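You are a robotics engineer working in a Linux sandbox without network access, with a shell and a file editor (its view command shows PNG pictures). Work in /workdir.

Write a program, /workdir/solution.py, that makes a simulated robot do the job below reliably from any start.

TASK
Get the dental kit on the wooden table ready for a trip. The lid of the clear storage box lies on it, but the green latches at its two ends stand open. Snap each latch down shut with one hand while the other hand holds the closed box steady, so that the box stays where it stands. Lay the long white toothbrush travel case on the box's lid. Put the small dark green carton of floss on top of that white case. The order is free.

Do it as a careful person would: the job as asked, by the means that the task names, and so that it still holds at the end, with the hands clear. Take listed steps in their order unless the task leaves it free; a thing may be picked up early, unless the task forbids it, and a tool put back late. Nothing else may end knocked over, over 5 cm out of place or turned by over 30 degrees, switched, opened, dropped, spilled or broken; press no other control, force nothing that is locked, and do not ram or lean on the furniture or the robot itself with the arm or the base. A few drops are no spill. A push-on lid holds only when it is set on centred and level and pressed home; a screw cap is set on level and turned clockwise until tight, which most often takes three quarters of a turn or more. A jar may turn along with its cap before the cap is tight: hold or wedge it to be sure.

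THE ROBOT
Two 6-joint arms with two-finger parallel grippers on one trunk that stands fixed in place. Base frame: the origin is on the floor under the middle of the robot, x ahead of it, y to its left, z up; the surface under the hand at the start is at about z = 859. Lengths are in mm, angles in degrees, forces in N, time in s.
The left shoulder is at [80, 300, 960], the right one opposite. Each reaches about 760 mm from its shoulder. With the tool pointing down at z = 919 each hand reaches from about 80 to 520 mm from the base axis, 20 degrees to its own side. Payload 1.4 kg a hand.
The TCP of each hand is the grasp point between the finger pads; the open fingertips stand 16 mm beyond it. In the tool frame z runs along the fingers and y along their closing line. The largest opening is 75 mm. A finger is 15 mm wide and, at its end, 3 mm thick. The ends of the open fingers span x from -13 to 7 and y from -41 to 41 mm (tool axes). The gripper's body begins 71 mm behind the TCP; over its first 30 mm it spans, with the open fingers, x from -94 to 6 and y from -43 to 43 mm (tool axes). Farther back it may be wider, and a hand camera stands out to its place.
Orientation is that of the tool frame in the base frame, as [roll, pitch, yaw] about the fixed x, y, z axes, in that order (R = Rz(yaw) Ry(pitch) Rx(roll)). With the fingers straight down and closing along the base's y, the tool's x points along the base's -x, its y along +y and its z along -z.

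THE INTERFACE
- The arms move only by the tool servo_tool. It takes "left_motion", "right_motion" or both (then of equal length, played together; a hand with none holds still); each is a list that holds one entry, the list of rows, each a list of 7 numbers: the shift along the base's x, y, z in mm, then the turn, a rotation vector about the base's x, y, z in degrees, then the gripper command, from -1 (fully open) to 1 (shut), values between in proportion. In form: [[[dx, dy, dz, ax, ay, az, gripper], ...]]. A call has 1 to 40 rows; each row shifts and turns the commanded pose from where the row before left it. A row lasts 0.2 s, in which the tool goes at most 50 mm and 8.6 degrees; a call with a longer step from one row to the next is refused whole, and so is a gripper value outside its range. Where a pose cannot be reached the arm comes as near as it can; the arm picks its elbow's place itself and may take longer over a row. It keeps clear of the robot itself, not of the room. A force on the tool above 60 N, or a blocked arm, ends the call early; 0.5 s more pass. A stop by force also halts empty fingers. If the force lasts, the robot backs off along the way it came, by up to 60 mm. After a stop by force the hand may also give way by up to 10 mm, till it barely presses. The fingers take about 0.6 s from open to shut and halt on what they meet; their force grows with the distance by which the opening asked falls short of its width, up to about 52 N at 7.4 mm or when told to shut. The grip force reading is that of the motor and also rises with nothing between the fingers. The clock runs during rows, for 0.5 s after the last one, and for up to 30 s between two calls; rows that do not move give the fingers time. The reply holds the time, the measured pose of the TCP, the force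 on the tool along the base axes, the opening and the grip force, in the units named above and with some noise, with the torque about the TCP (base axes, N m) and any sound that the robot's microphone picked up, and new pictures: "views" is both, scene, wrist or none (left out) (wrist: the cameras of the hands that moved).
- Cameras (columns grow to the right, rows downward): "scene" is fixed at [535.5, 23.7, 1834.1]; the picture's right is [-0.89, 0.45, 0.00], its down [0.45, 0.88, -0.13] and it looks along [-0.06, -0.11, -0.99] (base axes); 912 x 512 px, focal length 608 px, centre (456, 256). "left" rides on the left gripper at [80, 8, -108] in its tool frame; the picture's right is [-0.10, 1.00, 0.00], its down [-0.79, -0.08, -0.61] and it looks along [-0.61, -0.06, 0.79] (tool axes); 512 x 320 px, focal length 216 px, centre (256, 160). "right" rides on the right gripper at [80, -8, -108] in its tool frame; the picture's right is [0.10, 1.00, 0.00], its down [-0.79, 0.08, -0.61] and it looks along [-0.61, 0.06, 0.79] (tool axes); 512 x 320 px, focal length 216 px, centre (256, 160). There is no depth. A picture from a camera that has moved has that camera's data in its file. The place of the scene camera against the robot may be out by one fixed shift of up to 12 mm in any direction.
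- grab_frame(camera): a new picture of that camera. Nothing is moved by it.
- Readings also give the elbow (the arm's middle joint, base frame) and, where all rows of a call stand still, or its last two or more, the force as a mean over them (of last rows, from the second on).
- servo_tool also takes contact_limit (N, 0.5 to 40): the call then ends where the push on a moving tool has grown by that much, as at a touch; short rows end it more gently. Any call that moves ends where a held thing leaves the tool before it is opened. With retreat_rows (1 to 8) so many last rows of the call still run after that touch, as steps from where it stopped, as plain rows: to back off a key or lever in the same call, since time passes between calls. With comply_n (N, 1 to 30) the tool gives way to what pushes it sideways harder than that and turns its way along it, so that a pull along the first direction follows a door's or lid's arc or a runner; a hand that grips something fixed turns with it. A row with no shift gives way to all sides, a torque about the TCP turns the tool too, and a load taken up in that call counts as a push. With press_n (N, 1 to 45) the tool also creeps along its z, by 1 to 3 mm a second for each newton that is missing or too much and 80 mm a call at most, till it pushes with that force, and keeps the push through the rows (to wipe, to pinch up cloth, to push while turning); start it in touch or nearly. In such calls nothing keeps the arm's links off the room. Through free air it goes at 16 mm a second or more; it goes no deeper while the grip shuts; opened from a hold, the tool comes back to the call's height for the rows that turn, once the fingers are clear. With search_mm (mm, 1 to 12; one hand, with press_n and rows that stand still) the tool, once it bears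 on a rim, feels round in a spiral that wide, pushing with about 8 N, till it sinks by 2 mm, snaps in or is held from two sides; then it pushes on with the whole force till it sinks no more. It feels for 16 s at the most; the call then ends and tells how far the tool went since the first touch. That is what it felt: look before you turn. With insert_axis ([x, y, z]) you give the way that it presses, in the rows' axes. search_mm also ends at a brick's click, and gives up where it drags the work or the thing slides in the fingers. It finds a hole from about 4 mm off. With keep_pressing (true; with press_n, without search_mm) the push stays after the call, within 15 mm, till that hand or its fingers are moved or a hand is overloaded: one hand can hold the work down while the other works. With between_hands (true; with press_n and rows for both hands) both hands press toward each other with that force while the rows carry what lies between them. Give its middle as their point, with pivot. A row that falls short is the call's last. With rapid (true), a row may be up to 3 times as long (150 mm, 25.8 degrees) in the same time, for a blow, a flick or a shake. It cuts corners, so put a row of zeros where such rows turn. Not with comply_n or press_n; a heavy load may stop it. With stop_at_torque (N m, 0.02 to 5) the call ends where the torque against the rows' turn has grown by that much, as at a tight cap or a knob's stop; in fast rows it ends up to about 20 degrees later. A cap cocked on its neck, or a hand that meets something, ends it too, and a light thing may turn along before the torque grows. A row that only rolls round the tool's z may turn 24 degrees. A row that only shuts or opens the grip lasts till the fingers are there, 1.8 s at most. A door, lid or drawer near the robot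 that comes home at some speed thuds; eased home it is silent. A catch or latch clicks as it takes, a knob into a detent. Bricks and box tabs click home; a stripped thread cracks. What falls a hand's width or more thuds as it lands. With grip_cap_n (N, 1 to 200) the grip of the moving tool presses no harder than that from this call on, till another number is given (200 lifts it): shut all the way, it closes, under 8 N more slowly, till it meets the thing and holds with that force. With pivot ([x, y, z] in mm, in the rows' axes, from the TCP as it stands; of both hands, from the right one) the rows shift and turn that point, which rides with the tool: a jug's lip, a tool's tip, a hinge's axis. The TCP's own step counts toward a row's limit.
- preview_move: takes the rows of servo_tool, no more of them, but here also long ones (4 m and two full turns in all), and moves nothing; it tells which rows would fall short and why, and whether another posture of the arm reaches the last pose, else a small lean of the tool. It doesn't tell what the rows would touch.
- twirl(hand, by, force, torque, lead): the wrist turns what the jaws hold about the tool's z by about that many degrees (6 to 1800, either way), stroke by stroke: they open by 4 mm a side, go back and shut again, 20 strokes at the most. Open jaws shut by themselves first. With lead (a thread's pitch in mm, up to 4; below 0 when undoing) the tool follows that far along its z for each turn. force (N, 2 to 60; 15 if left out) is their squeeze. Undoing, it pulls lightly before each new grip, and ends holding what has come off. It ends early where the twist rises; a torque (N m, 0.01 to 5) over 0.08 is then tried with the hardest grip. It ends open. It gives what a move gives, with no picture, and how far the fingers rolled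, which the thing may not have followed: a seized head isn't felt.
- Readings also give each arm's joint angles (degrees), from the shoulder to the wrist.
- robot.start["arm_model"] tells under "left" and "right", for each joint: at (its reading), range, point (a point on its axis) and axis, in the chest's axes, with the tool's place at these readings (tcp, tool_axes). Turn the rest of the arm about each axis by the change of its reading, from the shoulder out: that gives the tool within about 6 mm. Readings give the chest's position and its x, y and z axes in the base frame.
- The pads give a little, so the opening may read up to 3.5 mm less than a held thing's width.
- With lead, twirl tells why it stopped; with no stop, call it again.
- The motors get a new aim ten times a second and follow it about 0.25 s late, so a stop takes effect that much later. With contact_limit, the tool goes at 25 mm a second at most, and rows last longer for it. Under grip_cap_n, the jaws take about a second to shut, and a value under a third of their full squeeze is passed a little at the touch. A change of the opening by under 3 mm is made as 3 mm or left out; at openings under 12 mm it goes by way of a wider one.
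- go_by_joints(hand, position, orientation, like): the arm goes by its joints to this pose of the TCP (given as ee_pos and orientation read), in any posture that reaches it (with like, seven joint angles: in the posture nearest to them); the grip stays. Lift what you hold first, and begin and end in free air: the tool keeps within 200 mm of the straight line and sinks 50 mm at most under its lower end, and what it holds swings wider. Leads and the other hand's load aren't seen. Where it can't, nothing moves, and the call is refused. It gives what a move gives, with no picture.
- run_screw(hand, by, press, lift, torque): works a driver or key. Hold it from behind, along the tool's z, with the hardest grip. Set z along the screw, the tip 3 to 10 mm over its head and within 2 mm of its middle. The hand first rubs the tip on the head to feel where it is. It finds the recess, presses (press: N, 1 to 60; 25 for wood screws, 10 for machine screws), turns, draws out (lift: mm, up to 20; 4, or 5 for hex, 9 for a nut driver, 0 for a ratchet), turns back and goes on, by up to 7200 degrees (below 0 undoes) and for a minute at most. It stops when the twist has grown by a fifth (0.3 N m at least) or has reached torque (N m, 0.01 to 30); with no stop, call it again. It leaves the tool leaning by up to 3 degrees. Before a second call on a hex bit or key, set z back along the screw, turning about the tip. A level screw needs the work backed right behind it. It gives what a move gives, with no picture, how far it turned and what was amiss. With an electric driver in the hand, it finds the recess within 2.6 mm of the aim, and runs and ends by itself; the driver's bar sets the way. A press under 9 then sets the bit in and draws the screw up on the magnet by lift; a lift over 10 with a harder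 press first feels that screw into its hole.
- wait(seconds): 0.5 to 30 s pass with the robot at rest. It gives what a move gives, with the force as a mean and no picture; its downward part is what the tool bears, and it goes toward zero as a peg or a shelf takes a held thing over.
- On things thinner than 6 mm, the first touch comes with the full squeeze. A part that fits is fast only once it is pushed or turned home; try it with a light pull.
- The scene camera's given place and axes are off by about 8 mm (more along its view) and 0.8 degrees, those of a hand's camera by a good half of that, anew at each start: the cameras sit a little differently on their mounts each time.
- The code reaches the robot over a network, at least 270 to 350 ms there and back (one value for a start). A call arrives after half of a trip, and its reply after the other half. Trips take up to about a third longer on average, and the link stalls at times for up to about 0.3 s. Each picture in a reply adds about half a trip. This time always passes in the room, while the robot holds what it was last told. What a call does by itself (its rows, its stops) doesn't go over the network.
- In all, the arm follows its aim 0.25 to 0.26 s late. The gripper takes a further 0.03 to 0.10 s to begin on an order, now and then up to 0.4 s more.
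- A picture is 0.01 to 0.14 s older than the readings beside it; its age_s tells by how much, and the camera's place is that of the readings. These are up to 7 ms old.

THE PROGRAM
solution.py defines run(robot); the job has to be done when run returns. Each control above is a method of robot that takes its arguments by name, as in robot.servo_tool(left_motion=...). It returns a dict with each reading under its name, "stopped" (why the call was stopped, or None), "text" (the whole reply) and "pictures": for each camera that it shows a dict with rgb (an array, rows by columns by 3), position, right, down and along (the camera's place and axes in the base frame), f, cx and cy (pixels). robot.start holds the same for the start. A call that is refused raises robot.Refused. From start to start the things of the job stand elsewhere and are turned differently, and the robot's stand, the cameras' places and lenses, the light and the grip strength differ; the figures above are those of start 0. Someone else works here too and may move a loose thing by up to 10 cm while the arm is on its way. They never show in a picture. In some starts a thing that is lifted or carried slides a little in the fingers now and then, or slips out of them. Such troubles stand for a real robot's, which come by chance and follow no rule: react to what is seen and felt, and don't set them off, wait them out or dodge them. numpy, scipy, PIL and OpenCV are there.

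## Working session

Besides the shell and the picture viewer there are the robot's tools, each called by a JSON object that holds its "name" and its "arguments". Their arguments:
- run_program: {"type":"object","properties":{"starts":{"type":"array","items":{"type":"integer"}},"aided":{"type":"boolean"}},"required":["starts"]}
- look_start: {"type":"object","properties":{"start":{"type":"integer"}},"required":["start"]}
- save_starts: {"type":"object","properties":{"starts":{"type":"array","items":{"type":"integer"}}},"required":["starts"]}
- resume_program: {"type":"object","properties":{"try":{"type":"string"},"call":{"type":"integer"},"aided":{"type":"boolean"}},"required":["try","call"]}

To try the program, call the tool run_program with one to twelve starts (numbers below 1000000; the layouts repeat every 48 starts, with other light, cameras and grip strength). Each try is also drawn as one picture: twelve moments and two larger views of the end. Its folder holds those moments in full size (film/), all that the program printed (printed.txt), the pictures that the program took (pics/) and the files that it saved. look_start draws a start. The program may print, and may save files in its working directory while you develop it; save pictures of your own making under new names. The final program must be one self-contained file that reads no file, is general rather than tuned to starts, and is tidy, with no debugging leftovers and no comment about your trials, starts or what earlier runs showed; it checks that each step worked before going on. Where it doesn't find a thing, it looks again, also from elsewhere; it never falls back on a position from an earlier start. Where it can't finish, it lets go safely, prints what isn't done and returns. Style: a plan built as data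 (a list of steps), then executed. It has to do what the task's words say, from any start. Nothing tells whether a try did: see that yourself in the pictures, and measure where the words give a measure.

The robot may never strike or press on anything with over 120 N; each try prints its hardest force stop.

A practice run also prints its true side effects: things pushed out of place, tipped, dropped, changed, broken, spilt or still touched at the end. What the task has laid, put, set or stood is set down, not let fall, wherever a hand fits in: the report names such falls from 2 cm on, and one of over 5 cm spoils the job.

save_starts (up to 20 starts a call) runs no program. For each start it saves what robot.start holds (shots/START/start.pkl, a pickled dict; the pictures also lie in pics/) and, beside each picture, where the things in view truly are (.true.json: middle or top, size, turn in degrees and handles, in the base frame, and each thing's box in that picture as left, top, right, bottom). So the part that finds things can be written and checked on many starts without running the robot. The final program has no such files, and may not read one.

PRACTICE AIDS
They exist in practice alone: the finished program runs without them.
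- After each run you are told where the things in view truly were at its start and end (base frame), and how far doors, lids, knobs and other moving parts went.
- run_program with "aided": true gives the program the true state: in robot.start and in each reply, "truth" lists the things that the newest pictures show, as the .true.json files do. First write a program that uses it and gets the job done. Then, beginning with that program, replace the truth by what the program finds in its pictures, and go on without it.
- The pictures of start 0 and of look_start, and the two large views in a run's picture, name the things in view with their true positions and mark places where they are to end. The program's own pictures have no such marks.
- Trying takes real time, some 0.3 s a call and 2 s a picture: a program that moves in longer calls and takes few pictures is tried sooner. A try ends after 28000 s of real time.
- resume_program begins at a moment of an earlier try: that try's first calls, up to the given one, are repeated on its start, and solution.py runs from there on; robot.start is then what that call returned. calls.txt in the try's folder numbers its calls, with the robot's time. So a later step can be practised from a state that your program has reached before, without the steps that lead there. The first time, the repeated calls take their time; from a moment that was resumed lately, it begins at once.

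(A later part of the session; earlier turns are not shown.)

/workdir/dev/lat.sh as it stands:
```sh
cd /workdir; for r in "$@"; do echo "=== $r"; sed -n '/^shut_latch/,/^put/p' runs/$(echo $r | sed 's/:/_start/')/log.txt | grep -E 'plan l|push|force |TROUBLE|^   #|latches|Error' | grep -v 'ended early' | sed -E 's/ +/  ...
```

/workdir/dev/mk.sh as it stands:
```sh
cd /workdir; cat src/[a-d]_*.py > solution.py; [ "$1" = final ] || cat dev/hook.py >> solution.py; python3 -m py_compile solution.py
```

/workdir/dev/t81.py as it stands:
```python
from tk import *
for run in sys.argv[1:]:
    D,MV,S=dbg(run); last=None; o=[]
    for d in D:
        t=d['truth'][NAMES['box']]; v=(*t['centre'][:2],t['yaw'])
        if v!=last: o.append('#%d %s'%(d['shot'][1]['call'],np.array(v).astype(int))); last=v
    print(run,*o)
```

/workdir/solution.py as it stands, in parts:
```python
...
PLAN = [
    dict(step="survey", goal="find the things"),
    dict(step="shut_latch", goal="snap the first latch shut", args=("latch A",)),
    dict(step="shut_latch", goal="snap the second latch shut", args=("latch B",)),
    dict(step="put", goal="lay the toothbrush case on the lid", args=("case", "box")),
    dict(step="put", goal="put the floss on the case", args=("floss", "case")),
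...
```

{"name": "run_program", "arguments": {"starts": [47,131,44,191,157,155,150,83], "aided": true}}

```text
start 47: the program ran to its end; ended at 352 s after 125 calls; force stops 0; side effects: none; picture: runs/078_start47/film.png
truly, at the start (base frame, mm): clear storage box middle [519.0, 65.0, 903.0], turned -104.0 degrees; clear box front latch middle [383.0, 104.0, 950.0], turned to 90.0 degrees (shut 0.0, open 90.0); clear box back latch middle [658.0, 36.0, 950.0], turned to 90.0 degrees (shut 0.0, open 90.0); toothbrush travel case middle [565.0, -188.0, 884.0], turned 161.0 degrees; clear box lid middle [519.0, 65.0, 944.0], turned -104.0 degrees; mint floss pack middle [462.0, 248.0, 877.0], turned -103.0 degrees; throat lozenges pack middle [539.0, 223.0, 889.0], turned 176.0 degrees; whitening strips box middle [447.0, 68.0, 887.0], turned -104.0 degrees; toothbrush middle [538.0, 91.0, 910.0], turned -104.0 degrees; floss picks box middle [558.0, 55.0, 887.0], turned -104.0 degrees; guest towel middle [586.0, -522.0, 868.0], its own corners [[342.0, -346.0, 869.0], [314.0, -636.0, 871.0], [813.0, -688.0, 869.0], [841.0, -397.0, 869.0]], 100% lying open; cotton scarf middle [665.0, 525.0, 868.0], its own corners [[431.0, 797.0, 869.0], [400.0, 302.0, 870.0], [897.0, 257.0, 869.0], [928.0, 752.0, 869.0]], 100% lying open
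truly, at the end (base frame, mm): clear storage box middle [514.0, 69.0, 903.0], turned -104.0 degrees; clear box front latch middle [386.0, 107.0, 931.0], turned to -0.0 degrees (shut 0.0, open 90.0); clear box back latch middle [644.0, 41.0, 931.0], turned to -0.0 degrees (shut 0.0, open 90.0); toothbrush travel case middle [565.0, -188.0, 884.0], turned 161.0 degrees; clear box lid middle [514.0, 69.0, 944.0], turned -104.0 degrees; mint floss pack middle [462.0, 248.0, 877.0], turned -103.0 degrees; throat lozenges pack middle [539.0, 223.0, 889.0], turned 176.0 degrees; guest towel middle [586.0, -522.0, 868.0], its own corners [[342.0, -346.0, 869.0], [314.0, -636.0, 871.0], [813.0, -688.0, 869.0], [841.0, -397.0, 869.0]], 100% lying open; whitening strips box middle [442.0, 72.0, 887.0], turned -104.0 degrees; toothbrush middle [533.0, 95.0, 910.0], turned -104.0 degrees
truly, parts that move: clear box front latch turns from 0 (shut) to 90 (open) degrees: 90 at the start, -0 to 90 on the way, -0 at the end; clear box back latch turns from 0 (shut) to 90 (open) degrees: 90 at the start, -0 to 90 on the way, -0 at the end; battery tester button slides from 0 (shut) to 2 (open) mm: -0 at the start, -0 to -0 on the way, -0 at the end

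start 131: the program ran to its end; ended at 186 s after 67 calls; force stops 0; side effects: none; picture: runs/078_start131/film.png
truly, at the start (base frame, mm): clear storage box middle [483.0, 90.0, 890.0], turned -99.0 degrees; clear box front latch middle [344.0, 118.0, 937.0], turned to 90.0 degrees (shut 0.0, open 90.0); clear box back latch middle [623.0, 72.0, 937.0], turned to 90.0 degrees (shut 0.0, open 90.0); toothbrush travel case middle [497.0, -179.0, 871.0], turned -157.0 degrees; clear box lid middle [483.0, 90.0, 931.0], turned -99.0 degrees; mint floss pack middle [384.0, 228.0, 865.0], turned 87.0 degrees; throat lozenges pack middle [476.0, 276.0, 875.0], turned -178.0 degrees; toothbrush middle [499.0, 118.0, 898.0], turned -99.0 degrees; whitening strips box middle [411.0, 87.0, 874.0], turned -99.0 degrees; floss picks box middle [522.0, 83.0, 874.0], turned -99.0 degrees; guest towel middle [596.0, -459.0, 856.0], its own corners [[334.0, -311.0, 856.0], [338.0, -603.0, 859.0], [840.0, -600.0, 856.0], [836.0, -308.0, 857.0]], 100% lying open; cotton scarf middle [559.0, 589.0, 856.0], its own corners [[296.0, 834.0, 856.0], [320.0, 338.0, 858.0], [820.0, 349.0, 856.0], [796.0, 845.0, 856.0]], 100% lying open; rechargeable battery middle [700.0, 151.0, 866.0], turned -92.0 degrees; battery tester button middle [719.0, -168.0, 875.0], slid to -0.0 (shut 0.0, open 2.0); rechargeable battery middle [701.0, 120.0, 866.0], turned -88.0 degrees; rechargeable battery middle [702.0, 89.0, 866.0], turned -84.0 degrees
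truly, at the end (base frame, mm): clear storage box middle [481.0, 91.0, 890.0], turned -100.0 degrees; clear box front latch middle [351.0, 118.0, 919.0], turned to -0.0 degrees (shut 0.0, open 90.0); clear box back latch middle [613.0, 73.0, 919.0], turned to -0.0 degrees (shut 0.0, open 90.0); toothbrush travel case middle [497.0, -179.0, 871.0], turned -157.0 degrees; clear box lid middle [481.0, 91.0, 931.0], turned -100.0 degrees; mint floss pack middle [384.0, 228.0, 865.0], turned 87.0 degrees; throat lozenges pack middle [476.0, 276.0, 875.0], turned -178.0 degrees; whitening strips box middle [410.0, 87.0, 874.0], turned -100.0 degrees; guest towel middle [596.0, -459.0, 856.0], its own corners [[334.0, -311.0, 856.0], [338.0, -603.0, 859.0], [840.0, -600.0, 856.0], [836.0, -308.0, 857.0]], 100% lying open; toothbrush middle [498.0, 118.0, 898.0], turned -100.0 degrees; cotton scarf middle [559.0, 589.0, 856.0], its own corners [[296.0, 834.0, 856.0], [320.0, 338.0, 858.0], [820.0, 349.0, 856.0], [796.0, 845.0, 856.0]], 100% lying open; floss picks box middle [521.0, 84.0, 874.0], turned -100.0 degrees
truly, parts that move: clear box front latch turns from 0 (shut) to 90 (open) degrees: 90 at the start, -0 to 90 on the way, -0 at the end; clear box back latch turns from 0 (shut) to 90 (open) degrees: 90 at the start, -0 to 90 on the way, -0 at the end; battery tester button slides from 0 (shut) to 2 (open) mm: -0 at the start, -0 to -0 on the way, -0 at the end

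start 44: the program ran to its end; ended at 192 s after 69 calls; force stops 0; side effects: none; picture: runs/078_start44/film.png
truly, at the start (base frame, mm): clear storage box middle [486.0, -89.0, 891.0], turned 96.0 degrees; clear box front latch middle [627.0, -79.0, 938.0], turned to 90.0 degrees (shut 0.0, open 90.0); clear box back latch middle [346.0, -109.0, 938.0], turned to 90.0 degrees (shut 0.0, open 90.0); toothbrush travel case middle [535.0, -262.0, 873.0], turned -92.0 degrees; clear box lid middle [486.0, -89.0, 932.0], turned 96.0 degrees; mint floss pack middle [411.0, 115.0, 865.0], turned -20.0 degrees; toothbrush middle [477.0, -120.0, 899.0], turned 96.0 degrees; floss picks box middle [446.0, -93.0, 875.0], turned 96.0 degrees; throat lozenges pack middle [624.0, 155.0, 877.0], turned 175.0 degrees; whitening strips box middle [554.0, -67.0, 875.0], turned 96.0 degrees; cotton scarf middle [635.0, 465.0, 856.0], its own corners [[405.0, 741.0, 857.0], [367.0, 246.0, 858.0], [864.0, 194.0, 857.0], [902.0, 689.0, 857.0]], 100% lying open; battery tester button middle [700.0, -306.0, 876.0], slid to -0.0 (shut 0.0, open 2.0); guest towel middle [542.0, -580.0, 857.0], its own corners [[300.0, -400.0, 857.0], [268.0, -690.0, 859.0], [767.0, -749.0, 857.0], [799.0, -459.0, 858.0]], 100% lying open; battery tester middle [718.0, -295.0, 867.0], turned -103.0 degrees; rechargeable battery middle [706.0, -141.0, 867.0], turned -91.0 degrees; rechargeable battery middle [709.0, -110.0, 867.0], turned -95.0 degrees
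truly, at the end (base frame, mm): clear storage box middle [503.0, -85.0, 891.0], turned 94.0 degrees; clear box front latch middle [636.0, -81.0, 919.0], turned to -0.0 degrees (shut 0.0, open 90.0); clear box back latch middle [371.0, -100.0, 919.0], turned to -0.0 degrees (shut 0.0, open 90.0); toothbrush travel case middle [535.0, -262.0, 873.0], turned -92.0 degrees; clear box lid middle [503.0, -85.0, 932.0], turned 94.0 degrees; mint floss pack middle [411.0, 115.0, 865.0], turned -20.0 degrees; guest towel middle [542.0, -580.0, 857.0], its own corners [[300.0, -400.0, 857.0], [268.0, -690.0, 859.0], [767.0, -749.0, 857.0], [799.0, -459.0, 858.0]], 100% lying open; toothbrush middle [494.0, -116.0, 899.0], turned 94.0 degrees; floss picks box middle [463.0, -88.0, 875.0], turned 94.0 degrees; cotton scarf middle [635.0, 465.0, 856.0], its own corners [[405.0, 741.0, 857.0], [367.0, 246.0, 858.0], [864.0, 194.0, 857.0], [902.0, 689.0, 857.0]], 100% lying open
truly, parts that move: clear box front latch turns from 0 (shut) to 90 (open) degrees: 90 at the start, -0 to 90 on the way, -0 at the end; clear box back latch turns from 0 (shut) to 90 (open) degrees: 90 at the start, -0 to 90 on the way, -0 at the end; battery tester button slides from 0 (shut) to 2 (open) mm: -0 at the start, -0 to -0 on the way, -0 at the end

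start 191: the program ran to its end; ended at 189 s after 67 calls; force stops 0; side effects: none; picture: runs/078_start191/film.png
truly, at the start (base frame, mm): clear storage box middle [519.0, 65.0, 903.0], turned -104.0 degrees; clear box front latch middle [383.0, 104.0, 950.0], turned to 90.0 degrees (shut 0.0, open 90.0); clear box back latch middle [658.0, 36.0, 950.0], turned to 90.0 degrees (shut 0.0, open 90.0); toothbrush travel case middle [565.0, -188.0, 884.0], turned 161.0 degrees; clear box lid middle [519.0, 65.0, 944.0], turned -104.0 degrees; mint floss pack middle [462.0, 248.0, 877.0], turned -103.0 degrees; throat lozenges pack middle [539.0, 223.0, 889.0], turned 176.0 degrees; whitening strips box middle [447.0, 68.0, 887.0], turned -104.0 degrees; toothbrush middle [538.0, 91.0, 910.0], turned -104.0 degrees; floss picks box middle [558.0, 55.0, 887.0], turned -104.0 degrees; guest towel middle [586.0, -522.0, 868.0], its own corners [[342.0, -346.0, 869.0], [314.0, -636.0, 871.0], [813.0, -688.0, 869.0], [841.0, -397.0, 869.0]], 100% lying open; cotton scarf middle [665.0, 525.0, 868.0], its own corners [[431.0, 797.0, 869.0], [400.0, 302.0, 870.0], [897.0, 257.0, 869.0], [928.0, 752.0, 869.0]], 100% lying open; battery tester button middle [741.0, -245.0, 888.0], slid to -0.0 (shut 0.0, open 2.0)
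truly, at the end (base frame, mm): clear storage box middle [518.0, 66.0, 903.0], turned -104.0 degrees; clear box front latch middle [390.0, 103.0, 931.0], turned to -0.0 degrees (shut 0.0, open 90.0); clear box back latch middle [648.0, 38.0, 931.0], turned to -0.0 degrees (shut 0.0, open 90.0); toothbrush travel case middle [565.0, -188.0, 884.0], turned 161.0 degrees; clear box lid middle [518.0, 66.0, 944.0], turned -104.0 degrees; mint floss pack middle [462.0, 248.0, 877.0], turned -103.0 degrees; throat lozenges pack middle [539.0, 223.0, 889.0], turned 176.0 degrees; guest towel middle [586.0, -522.0, 868.0], its own corners [[342.0, -346.0, 869.0], [314.0, -636.0, 871.0], [813.0, -688.0, 869.0], [841.0, -397.0, 869.0]], 100% lying open; whitening strips box middle [447.0, 69.0, 887.0], turned -104.0 degrees; toothbrush middle [537.0, 92.0, 910.0], turned -104.0 degrees
truly, parts that move: clear box front latch turns from 0 (shut) to 90 (open) degrees: 90 at the start, -0 to 90 on the way, -0 at the end; clear box back latch turns from 0 (shut) to 90 (open) degrees: 90 at the start, -0 to 90 on the way, -0 at the end; battery tester button slides from 0 (shut) to 2 (open) mm: -0 at the start, -0 to -0 on the way, -0 at the end

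start 157: the program ran to its end; ended at 181 s after 64 calls; force stops 0; side effects: none; picture: runs/078_start157/film.png
truly, at the start (base frame, mm): clear storage box middle [501.0, -56.0, 902.0], turned 100.0 degrees; clear box front latch middle [642.0, -37.0, 949.0], turned to 90.0 degrees (shut 0.0, open 90.0); clear box back latch middle [362.0, -85.0, 949.0], turned to 90.0 degrees (shut 0.0, open 90.0); toothbrush travel case middle [535.0, -270.0, 883.0], turned -103.0 degrees; clear box lid middle [501.0, -56.0, 942.0], turned 100.0 degrees; mint floss pack middle [535.0, 159.0, 876.0], turned 104.0 degrees; throat lozenges pack middle [564.0, 209.0, 887.0], turned 174.0 degrees; toothbrush middle [494.0, -88.0, 909.0], turned 100.0 degrees; floss picks box middle [462.0, -63.0, 886.0], turned 100.0 degrees; guest towel middle [565.0, -534.0, 867.0], its own corners [[327.0, -350.0, 867.0], [289.0, -639.0, 870.0], [786.0, -708.0, 867.0], [825.0, -419.0, 868.0]], 100% lying open; cotton scarf middle [681.0, 509.0, 867.0], its own corners [[456.0, 789.0, 867.0], [408.0, 295.0, 869.0], [904.0, 233.0, 867.0], [952.0, 727.0, 868.0]], 100% lying open; whitening strips box middle [568.0, -30.0, 886.0], turned 100.0 degrees; battery tester button middle [729.0, -264.0, 887.0], slid to -0.0 (shut 0.0, open 2.0); rechargeable battery middle [756.0, 55.0, 877.0], turned -100.0 degrees; battery tester middle [747.0, -253.0, 878.0], turned -104.0 degrees
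truly, at the end (base frame, mm): clear storage box middle [503.0, -55.0, 902.0], turned 100.0 degrees; clear box front latch middle [635.0, -37.0, 930.0], turned to -0.0 degrees (shut 0.0, open 90.0); clear box back latch middle [373.0, -82.0, 930.0], turned to -0.0 degrees (shut 0.0, open 90.0); toothbrush travel case middle [535.0, -270.0, 883.0], turned -103.0 degrees; clear box lid middle [503.0, -55.0, 942.0], turned 100.0 degrees; mint floss pack middle [535.0, 159.0, 876.0], turned 104.0 degrees; guest towel middle [565.0, -534.0, 867.0], its own corners [[327.0, -350.0, 867.0], [289.0, -639.0, 870.0], [786.0, -708.0, 867.0], [825.0, -419.0, 868.0]], 100% lying open; throat lozenges pack middle [564.0, 209.0, 887.0], turned 174.0 degrees; toothbrush middle [496.0, -86.0, 909.0], turned 100.0 degrees; floss picks box middle [464.0, -61.0, 886.0], turned 100.0 degrees
truly, parts that move: clear box front latch turns from 0 (shut) to 90 (open) degrees: 90 at the start, -0 to 90 on the way, -0 at the end; clear box back latch turns from 0 (shut) to 90 (open) degrees: 90 at the start, -0 to 90 on the way, -0 at the end; battery tester button slides from 0 (shut) to 2 (open) mm: -0 at the start, -0 to -0 on the way, -0 at the end

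start 155: the program ran to its end; ended at 175 s after 62 calls; force stops 0; side effects: none; picture: runs/078_start155/film.png
truly, at the start (base frame, mm): clear storage box middle [523.0, -49.0, 885.0], turned -100.0 degrees; clear box front latch middle [384.0, -19.0, 932.0], turned to 90.0 degrees (shut 0.0, open 90.0); clear box back latch middle [663.0, -70.0, 932.0], turned to 90.0 degrees (shut 0.0, open 90.0); toothbrush travel case middle [573.0, -217.0, 866.0], turned 101.0 degrees; clear box lid middle [523.0, -49.0, 926.0], turned -100.0 degrees; mint floss pack middle [475.0, 166.0, 860.0], turned -115.0 degrees; throat lozenges pack middle [569.0, 205.0, 870.0], turned 179.0 degrees; whitening strips box middle [451.0, -51.0, 869.0], turned -100.0 degrees; floss picks box middle [562.0, -56.0, 869.0], turned -100.0 degrees; toothbrush middle [540.0, -22.0, 893.0], turned -100.0 degrees; cotton scarf middle [656.0, 515.0, 851.0], its own corners [[404.0, 771.0, 851.0], [406.0, 275.0, 853.0], [906.0, 263.0, 851.0], [904.0, 760.0, 851.0]], 100% lying open; guest towel middle [647.0, -534.0, 851.0], its own corners [[391.0, -375.0, 851.0], [383.0, -666.0, 854.0], [884.0, -685.0, 851.0], [893.0, -394.0, 852.0]], 100% lying open; battery tester button middle [783.0, -249.0, 870.0], slid to -0.0 (shut 0.0, open 2.0); battery tester middle [800.0, -236.0, 861.0], turned -99.0 degrees; rechargeable battery middle [775.0, -84.0, 861.0], turned -87.0 degrees; rechargeable battery middle [777.0, 71.0, 861.0], turned -95.0 degrees
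truly, at the end (base frame, mm): clear storage box middle [523.0, -50.0, 885.0], turned -100.0 degrees; clear box front latch middle [393.0, -21.0, 914.0], turned to -0.0 degrees (shut 0.0, open 90.0); clear box back latch middle [655.0, -69.0, 914.0], turned to -0.0 degrees (shut 0.0, open 90.0); toothbrush travel case middle [573.0, -217.0, 866.0], turned 101.0 degrees; clear box lid middle [523.0, -50.0, 926.0], turned -100.0 degrees; mint floss pack middle [475.0, 166.0, 860.0], turned -115.0 degrees; throat lozenges pack middle [569.0, 205.0, 870.0], turned 179.0 degrees; whitening strips box middle [451.0, -52.0, 869.0], turned -100.0 degrees; guest towel middle [647.0, -534.0, 851.0], its own corners [[391.0, -375.0, 851.0], [383.0, -666.0, 854.0], [884.0, -685.0, 851.0], [893.0, -394.0, 852.0]], 100% lying open
truly, parts that move: clear box front latch turns from 0 (shut) to 90 (open) degrees: 90 at the start, -0 to 90 on the way, -0 at the end; clear box back latch turns from 0 (shut) to 90 (open) degrees: 90 at the start, -0 to 90 on the way, -0 at the end; battery tester button slides from 0 (shut) to 2 (open) mm: -0 at the start, -0 to -0 on the way, -0 at the end

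start 150: the program ran to its end; ended at 199 s after 68 calls; force stops 0; side effects: none; picture: runs/078_start150/film.png
truly, at the start (base frame, mm): clear storage box middle [572.0, -86.0, 886.0], turned 139.0 degrees; clear box front latch middle [669.0, 17.0, 933.0], turned to 90.0 degrees (shut 0.0, open 90.0); clear box back latch middle [483.0, -197.0, 933.0], turned to 90.0 degrees (shut 0.0, open 90.0); toothbrush travel case middle [619.0, -279.0, 867.0], turned -86.0 degrees; clear box lid middle [572.0, -86.0, 927.0], turned 139.0 degrees; mint floss pack middle [497.0, 195.0, 860.0], turned 161.0 degrees; floss picks box middle [546.0, -117.0, 870.0], turned 139.0 degrees; toothbrush middle [587.0, -115.0, 893.0], turned 139.0 degrees; throat lozenges pack middle [640.0, 149.0, 871.0], turned -177.0 degrees; cotton scarf middle [665.0, 504.0, 851.0], its own corners [[398.0, 744.0, 852.0], [431.0, 248.0, 853.0], [930.0, 268.0, 852.0], [897.0, 764.0, 852.0]], 100% lying open; whitening strips box middle [607.0, -24.0, 870.0], turned 139.0 degrees; guest towel middle [723.0, -544.0, 851.0], its own corners [[458.0, -401.0, 852.0], [467.0, -692.0, 854.0], [969.0, -679.0, 852.0], [960.0, -388.0, 852.0]], 100% lying open; battery tester button middle [840.0, -250.0, 871.0], slid to -0.0 (shut 0.0, open 2.0)
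truly, at the end (base frame, mm): clear storage box middle [570.0, -86.0, 886.0], turned 140.0 degrees; clear box front latch middle [660.0, 13.0, 914.0], turned to -0.0 degrees (shut 0.0, open 90.0); clear box back latch middle [488.0, -191.0, 914.0], turned to -0.0 degrees (shut 0.0, open 90.0); toothbrush travel case middle [619.0, -279.0, 867.0], turned -86.0 degrees; clear box lid middle [570.0, -86.0, 927.0], turned 140.0 degrees; mint floss pack middle [497.0, 195.0, 860.0], turned 161.0 degrees; floss picks box middle [544.0, -116.0, 870.0], turned 140.0 degrees; toothbrush middle [585.0, -114.0, 893.0], turned 140.0 degrees
truly, parts that move: clear box front latch turns from 0 (shut) to 90 (open) degrees: 90 at the start, -0 to 90 on the way, -0 at the end; clear box back latch turns from 0 (shut) to 90 (open) degrees: 90 at the start, -0 to 90 on the way, -0 at the end; battery tester button slides from 0 (shut) to 2 (open) mm: -0 at the start, -0 to -0 on the way, -0 at the end

start 83: the program ran to its end; ended at 194 s after 67 calls; force stops 0; side effects: none; picture: runs/078_start83/film.png
truly, at the start (base frame, mm): clear storage box middle [483.0, 90.0, 890.0], turned -99.0 degrees; clear box front latch middle [344.0, 118.0, 937.0], turned to 90.0 degrees (shut 0.0, open 90.0); clear box back latch middle [623.0, 72.0, 937.0], turned to 90.0 degrees (shut 0.0, open 90.0); toothbrush travel case middle [497.0, -179.0, 871.0], turned -157.0 degrees; clear box lid middle [483.0, 90.0, 931.0], turned -99.0 degrees; mint floss pack middle [384.0, 228.0, 865.0], turned 87.0 degrees; throat lozenges pack middle [476.0, 276.0, 875.0], turned -178.0 degrees; toothbrush middle [499.0, 118.0, 898.0], turned -99.0 degrees; whitening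 strips box middle [411.0, 87.0, 874.0], turned -99.0 degrees; floss picks box middle [522.0, 83.0, 874.0], turned -99.0 degrees; guest towel middle [596.0, -459.0, 856.0], its own corners [[334.0, -311.0, 856.0], [338.0, -603.0, 859.0], [840.0, -600.0, 856.0], [836.0, -308.0, 857.0]], 100% lying open; cotton scarf middle [559.0, 589.0, 856.0], its own corners [[296.0, 834.0, 856.0], [320.0, 338.0, 858.0], [820.0, 349.0, 856.0], [796.0, 845.0, 856.0]], 100% lying open; rechargeable battery middle [700.0, 151.0, 866.0], turned -92.0 degrees; battery tester button middle [719.0, -168.0, 875.0], slid to -0.0 (shut 0.0, open 2.0); rechargeable battery middle [701.0, 120.0, 866.0], turned -88.0 degrees; battery tester middle [736.0, -155.0, 866.0], turned -96.0 degrees
truly, at the end (base frame, mm): clear storage box middle [481.0, 91.0, 890.0], turned -100.0 degrees; clear box front latch middle [351.0, 118.0, 919.0], turned to -0.0 degrees (shut 0.0, open 90.0); clear box back latch middle [613.0, 74.0, 919.0], turned to -0.0 degrees (shut 0.0, open 90.0); toothbrush travel case middle [497.0, -179.0, 871.0], turned -157.0 degrees; clear box lid middle [481.0, 91.0, 931.0], turned -100.0 degrees; mint floss pack middle [384.0, 228.0, 865.0], turned 87.0 degrees; throat lozenges pack middle [476.0, 276.0, 875.0], turned -178.0 degrees; whitening strips box middle [410.0, 88.0, 874.0], turned -100.0 degrees; guest towel middle [596.0, -459.0, 856.0], its own corners [[334.0, -311.0, 856.0], [338.0, -603.0, 859.0], [840.0, -600.0, 856.0], [836.0, -308.0, 857.0]], 100% lying open; toothbrush middle [498.0, 118.0, 898.0], turned -100.0 degrees; cotton scarf middle [559.0, 589.0, 856.0], its own corners [[296.0, 834.0, 856.0], [320.0, 338.0, 858.0], [820.0, 349.0, 856.0], [796.0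, 845.0, 856.0]], 100% lying open; floss picks box middle [521.0, 84.0, 874.0], turned -100.0 degrees
truly, parts that move: clear box front latch turns from 0 (shut) to 90 (open) degrees: 90 at the start, -0 to 90 on the way, -0 at the end; clear box back latch turns from 0 (shut) to 90 (open) degrees: 90 at the start, -0 to 90 on the way, -0 at the end; battery tester button slides from 0 (shut) to 2 (open) mm: -0 at the start, -0 to -0 on the way, -0 at the end
```

```bash
cd /workdir && sh dev/lat.sh 078:47 078:44 | grep -v '^ 0.19 \[[-0-9]* -18'; python3 dev/t115.py 78; sed -n '/plan latch B/,$p' runs/078_start44/log.txt | grep -E 'push|force|go ' | sed -E 's/ +/ /g'
```

```text
=== 078:47
 plan latch A right left 0 [23 -35 163 -3] [-36 -3 50 7 -98]
 0.19 [1 -8 -2] [0 3 -26] -> #30 [-3 9 -26] [9 -93 -2]
 0.19 [3 -26 -5] [-3 19 -36] CLICK -> #32 [-4 4 -30] [10 -93 -2]
 latches 0 93
 plan latch B right left -1 [78 -23 24 18] [-7 -22 62 18 -182]
 0.19 [0 -8 -2] [0 2 -31] -> #60 [23 17 -20] [12 -192 -11]
 0.19 [-1 -26 -5] [1 18 -44] -> #62 [22 16 -19] [12 -193 -11]
 0.19 [-1 -30 -6] [1 22 -42] -> #63 [22 14 -20] [13 -195 -11]
TROUBLE the latch has not clicked #63
 plan latch B right left -1 [77 -23 23 20] [-5 -28 -140 20 -189]
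 0.19 [0 -8 -2] [0 3 -28] -> #90 [22 -2 -34] [19 -196 -7]
TROUBLE the finger has gone under the latch #90
 plan latch B right left -1 [78 -21 26 18] [-8 -29 -143 19 -200]
 0.19 [0 -8 -2] [0 3 -27] -> #115 [19 12 -20] [18 -204 -7]
 0.19 [0 -26 -5] [0 18 -44] -> #117 [19 10 -20] [18 -206 -7]
 0.19 [0 -30 -6] [0 22 -42] CLICK -> #118 [19 6 -23] [18 -207 -7]
 latches 0 3
078:47 #0 [ 519   65 -104] #39 [ 520   65 -104] #73 [ 516   67 -104] #100 [ 516   68 -104] #125 [ 514   69 -104]
=== 078:44
 plan latch A left right 1 [-76 -14 -36 -20] [7 -20 146 -20 -179]
 0.19 [0 -8 -2] [0 2 -31] -> #30 [-20 9 -21] [-16 -183 -3]
 0.19 [0 -26 -5] [0 18 -44] #32 None ['left hand out of reach, approached as far as the arm can: row 8 (row 8: the arm would meet the other arm; short by 3 mm and 1 degrees)', '
 -> #32 [-13 -3 -23] [-17 -181 -3]
 -> #33 [-20 4 -24] [-15 -185 -3]
 latches 0 87
 plan latch B left right 0 [-22 -31 -164 2] [33 -1 -42 -7 -93]
 0.19 [-1 -8 -2] [0 3 -26] -> #57 [2 9 -26] [-10 -91 3]
 0.19 [-3 -26 -5] [2 18 -42] -> #59 [2 6 -27] [-11 -93 2]
 0.24 [-1 -11 -2] [0 2 -39] -> #60 [3 4 -26] [-10 -95 2]
 0.29 [-2 -14 -3] [0 3 -39] -> #61 [7 -7 -26] [-10 -107 1]
 0.29 [-5 -33 -7] [3 22 -24] CLICK -> #62 [10 -11 -28] [-11 -108 2]
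 latches 1 0
078:44 #0 [486 -89  96] #42 [485 -88  96] #69 [503 -85  94]
18
078:155 A 0 31 7/28 FAIL 
078:150 A 0 58 3/32 2/32 -2/33 OK
078:157 A 1 76 11/19 7/21 OK
078:155 B -1 78 5/24 FAIL 
078:44 A 1 78 9/22 8/22 -4/24 4/24 OK
078:83 B -1 79 8/21 7/22 3/24 OK
078:131 B -1 80 6/23 5/24 1/25 OK
078:191 B -1 81 14/22 14/22 9/23 OK
078:47 B -1 81 -3/34 FAIL the finger has gone un
078:47 B -1 81 18/20 18/19 16/20 14/20 FAIL the latch has not clic
078:47 B -1 81 13/20 12/20 10/21 6/24 OK
 go left #49 err [-1.4 -0.3 -0.2] F [-1.3 1.2 1.4]
 go right #51 err [0.3 0.4 3.1] F [ 2.9 -1. 3.9]
 go left #54 err [-0.8 0.7 -0.8] F [ 0.3 -3.4 -1.2]
 go left #55 err [-1.1 -0.8 0.9] F [0.4 0.1 2.2]
 go left #56 err [-4.6 -1.4 -3.2] F [-3. 2.4 0.7]
 force 0.19 [-1 -8 -2] [ 0 3 -26]
 push #57 [ 2.9 9.2 -26.7] [1 6 0] [-10.1 -91.4 3.2] [ 1 -2 24]
 force 0.19 [ -2 -18 -4] [ 1 10 -40]
 push #58 [ 2.6 7.9 -26.1] [3 7 2] [-10.1 -92. 2.6] [ 1 2 24]
 force 0.19 [ -3 -26 -5] [ 2 18 -42]
 push #59 [ 2.8 6.3 -27.4] [-2 6 1] [-11.3 -93.9 2.6] [ 0 2 23]
 force 0.24 [ -1 -11 -2] [ 0 2 -39]
 push #60 [ 3. 4.8 -26.6] [-1 7 -2] [-10.7 -95.1 2.8] [ 1 -1 25]
 force 0.29 [ -2 -14 -3] [ 0 3 -39]
 push #61 [ 7.7 -7.3 -26.9] [ 2 2 -2] [ -10.3 -107. 1.8] [ 2 1 23]
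 force 0.29 [ -5 -33 -7] [ 3 22 -24]
 push #62 [ 10. -11.8 -28.2] [-4 0 -3] [ -11.1 -108.4 2.7] [ 2 -4 23]
 go left #64 err [ 0.8 -1.9 1.1] F [ 0.9 -1.5 -1.5]
 go left #65 err [ 1.2 -1. -0.6] F [-0.5 0.4 -2.4]
 go right #66 err [ 0.1 -0. -3.8] F [-3.3 0.1 -1.5]
```

```bash
cd /workdir && sh dev/mk.sh && cat dev/rep.py | head -50; tail -3 solution.py | cut -c1-80; grep -c "del PLAN" solution.py
```

```text
from tk import *
import re
for r in sys.argv[1:]:
    d=rdir(r); L=open(d+'/log.txt').read().split('\n'); o=[]
    for l in L:
        if 'ended early' in l: continue
        if l.startswith(('TROUBLE','END','   #')) or 'Error' in l:
            l=re.sub(r"None |approached as far as the arm can: row \d+ |TROUBLE |[\[\]'\"]|heard: |; the commanded pose.*",'',l.strip()); o.append(l[:130])
    print('==',d[14:],*o[:12],sep=' | ')
    except Exception: say(traceback.format_exc()); raise
    finally:
        say('END #%d'%N[0],'cpu %.0f'%time.process_time()); pickle.dump((D,MV,{k
0
```

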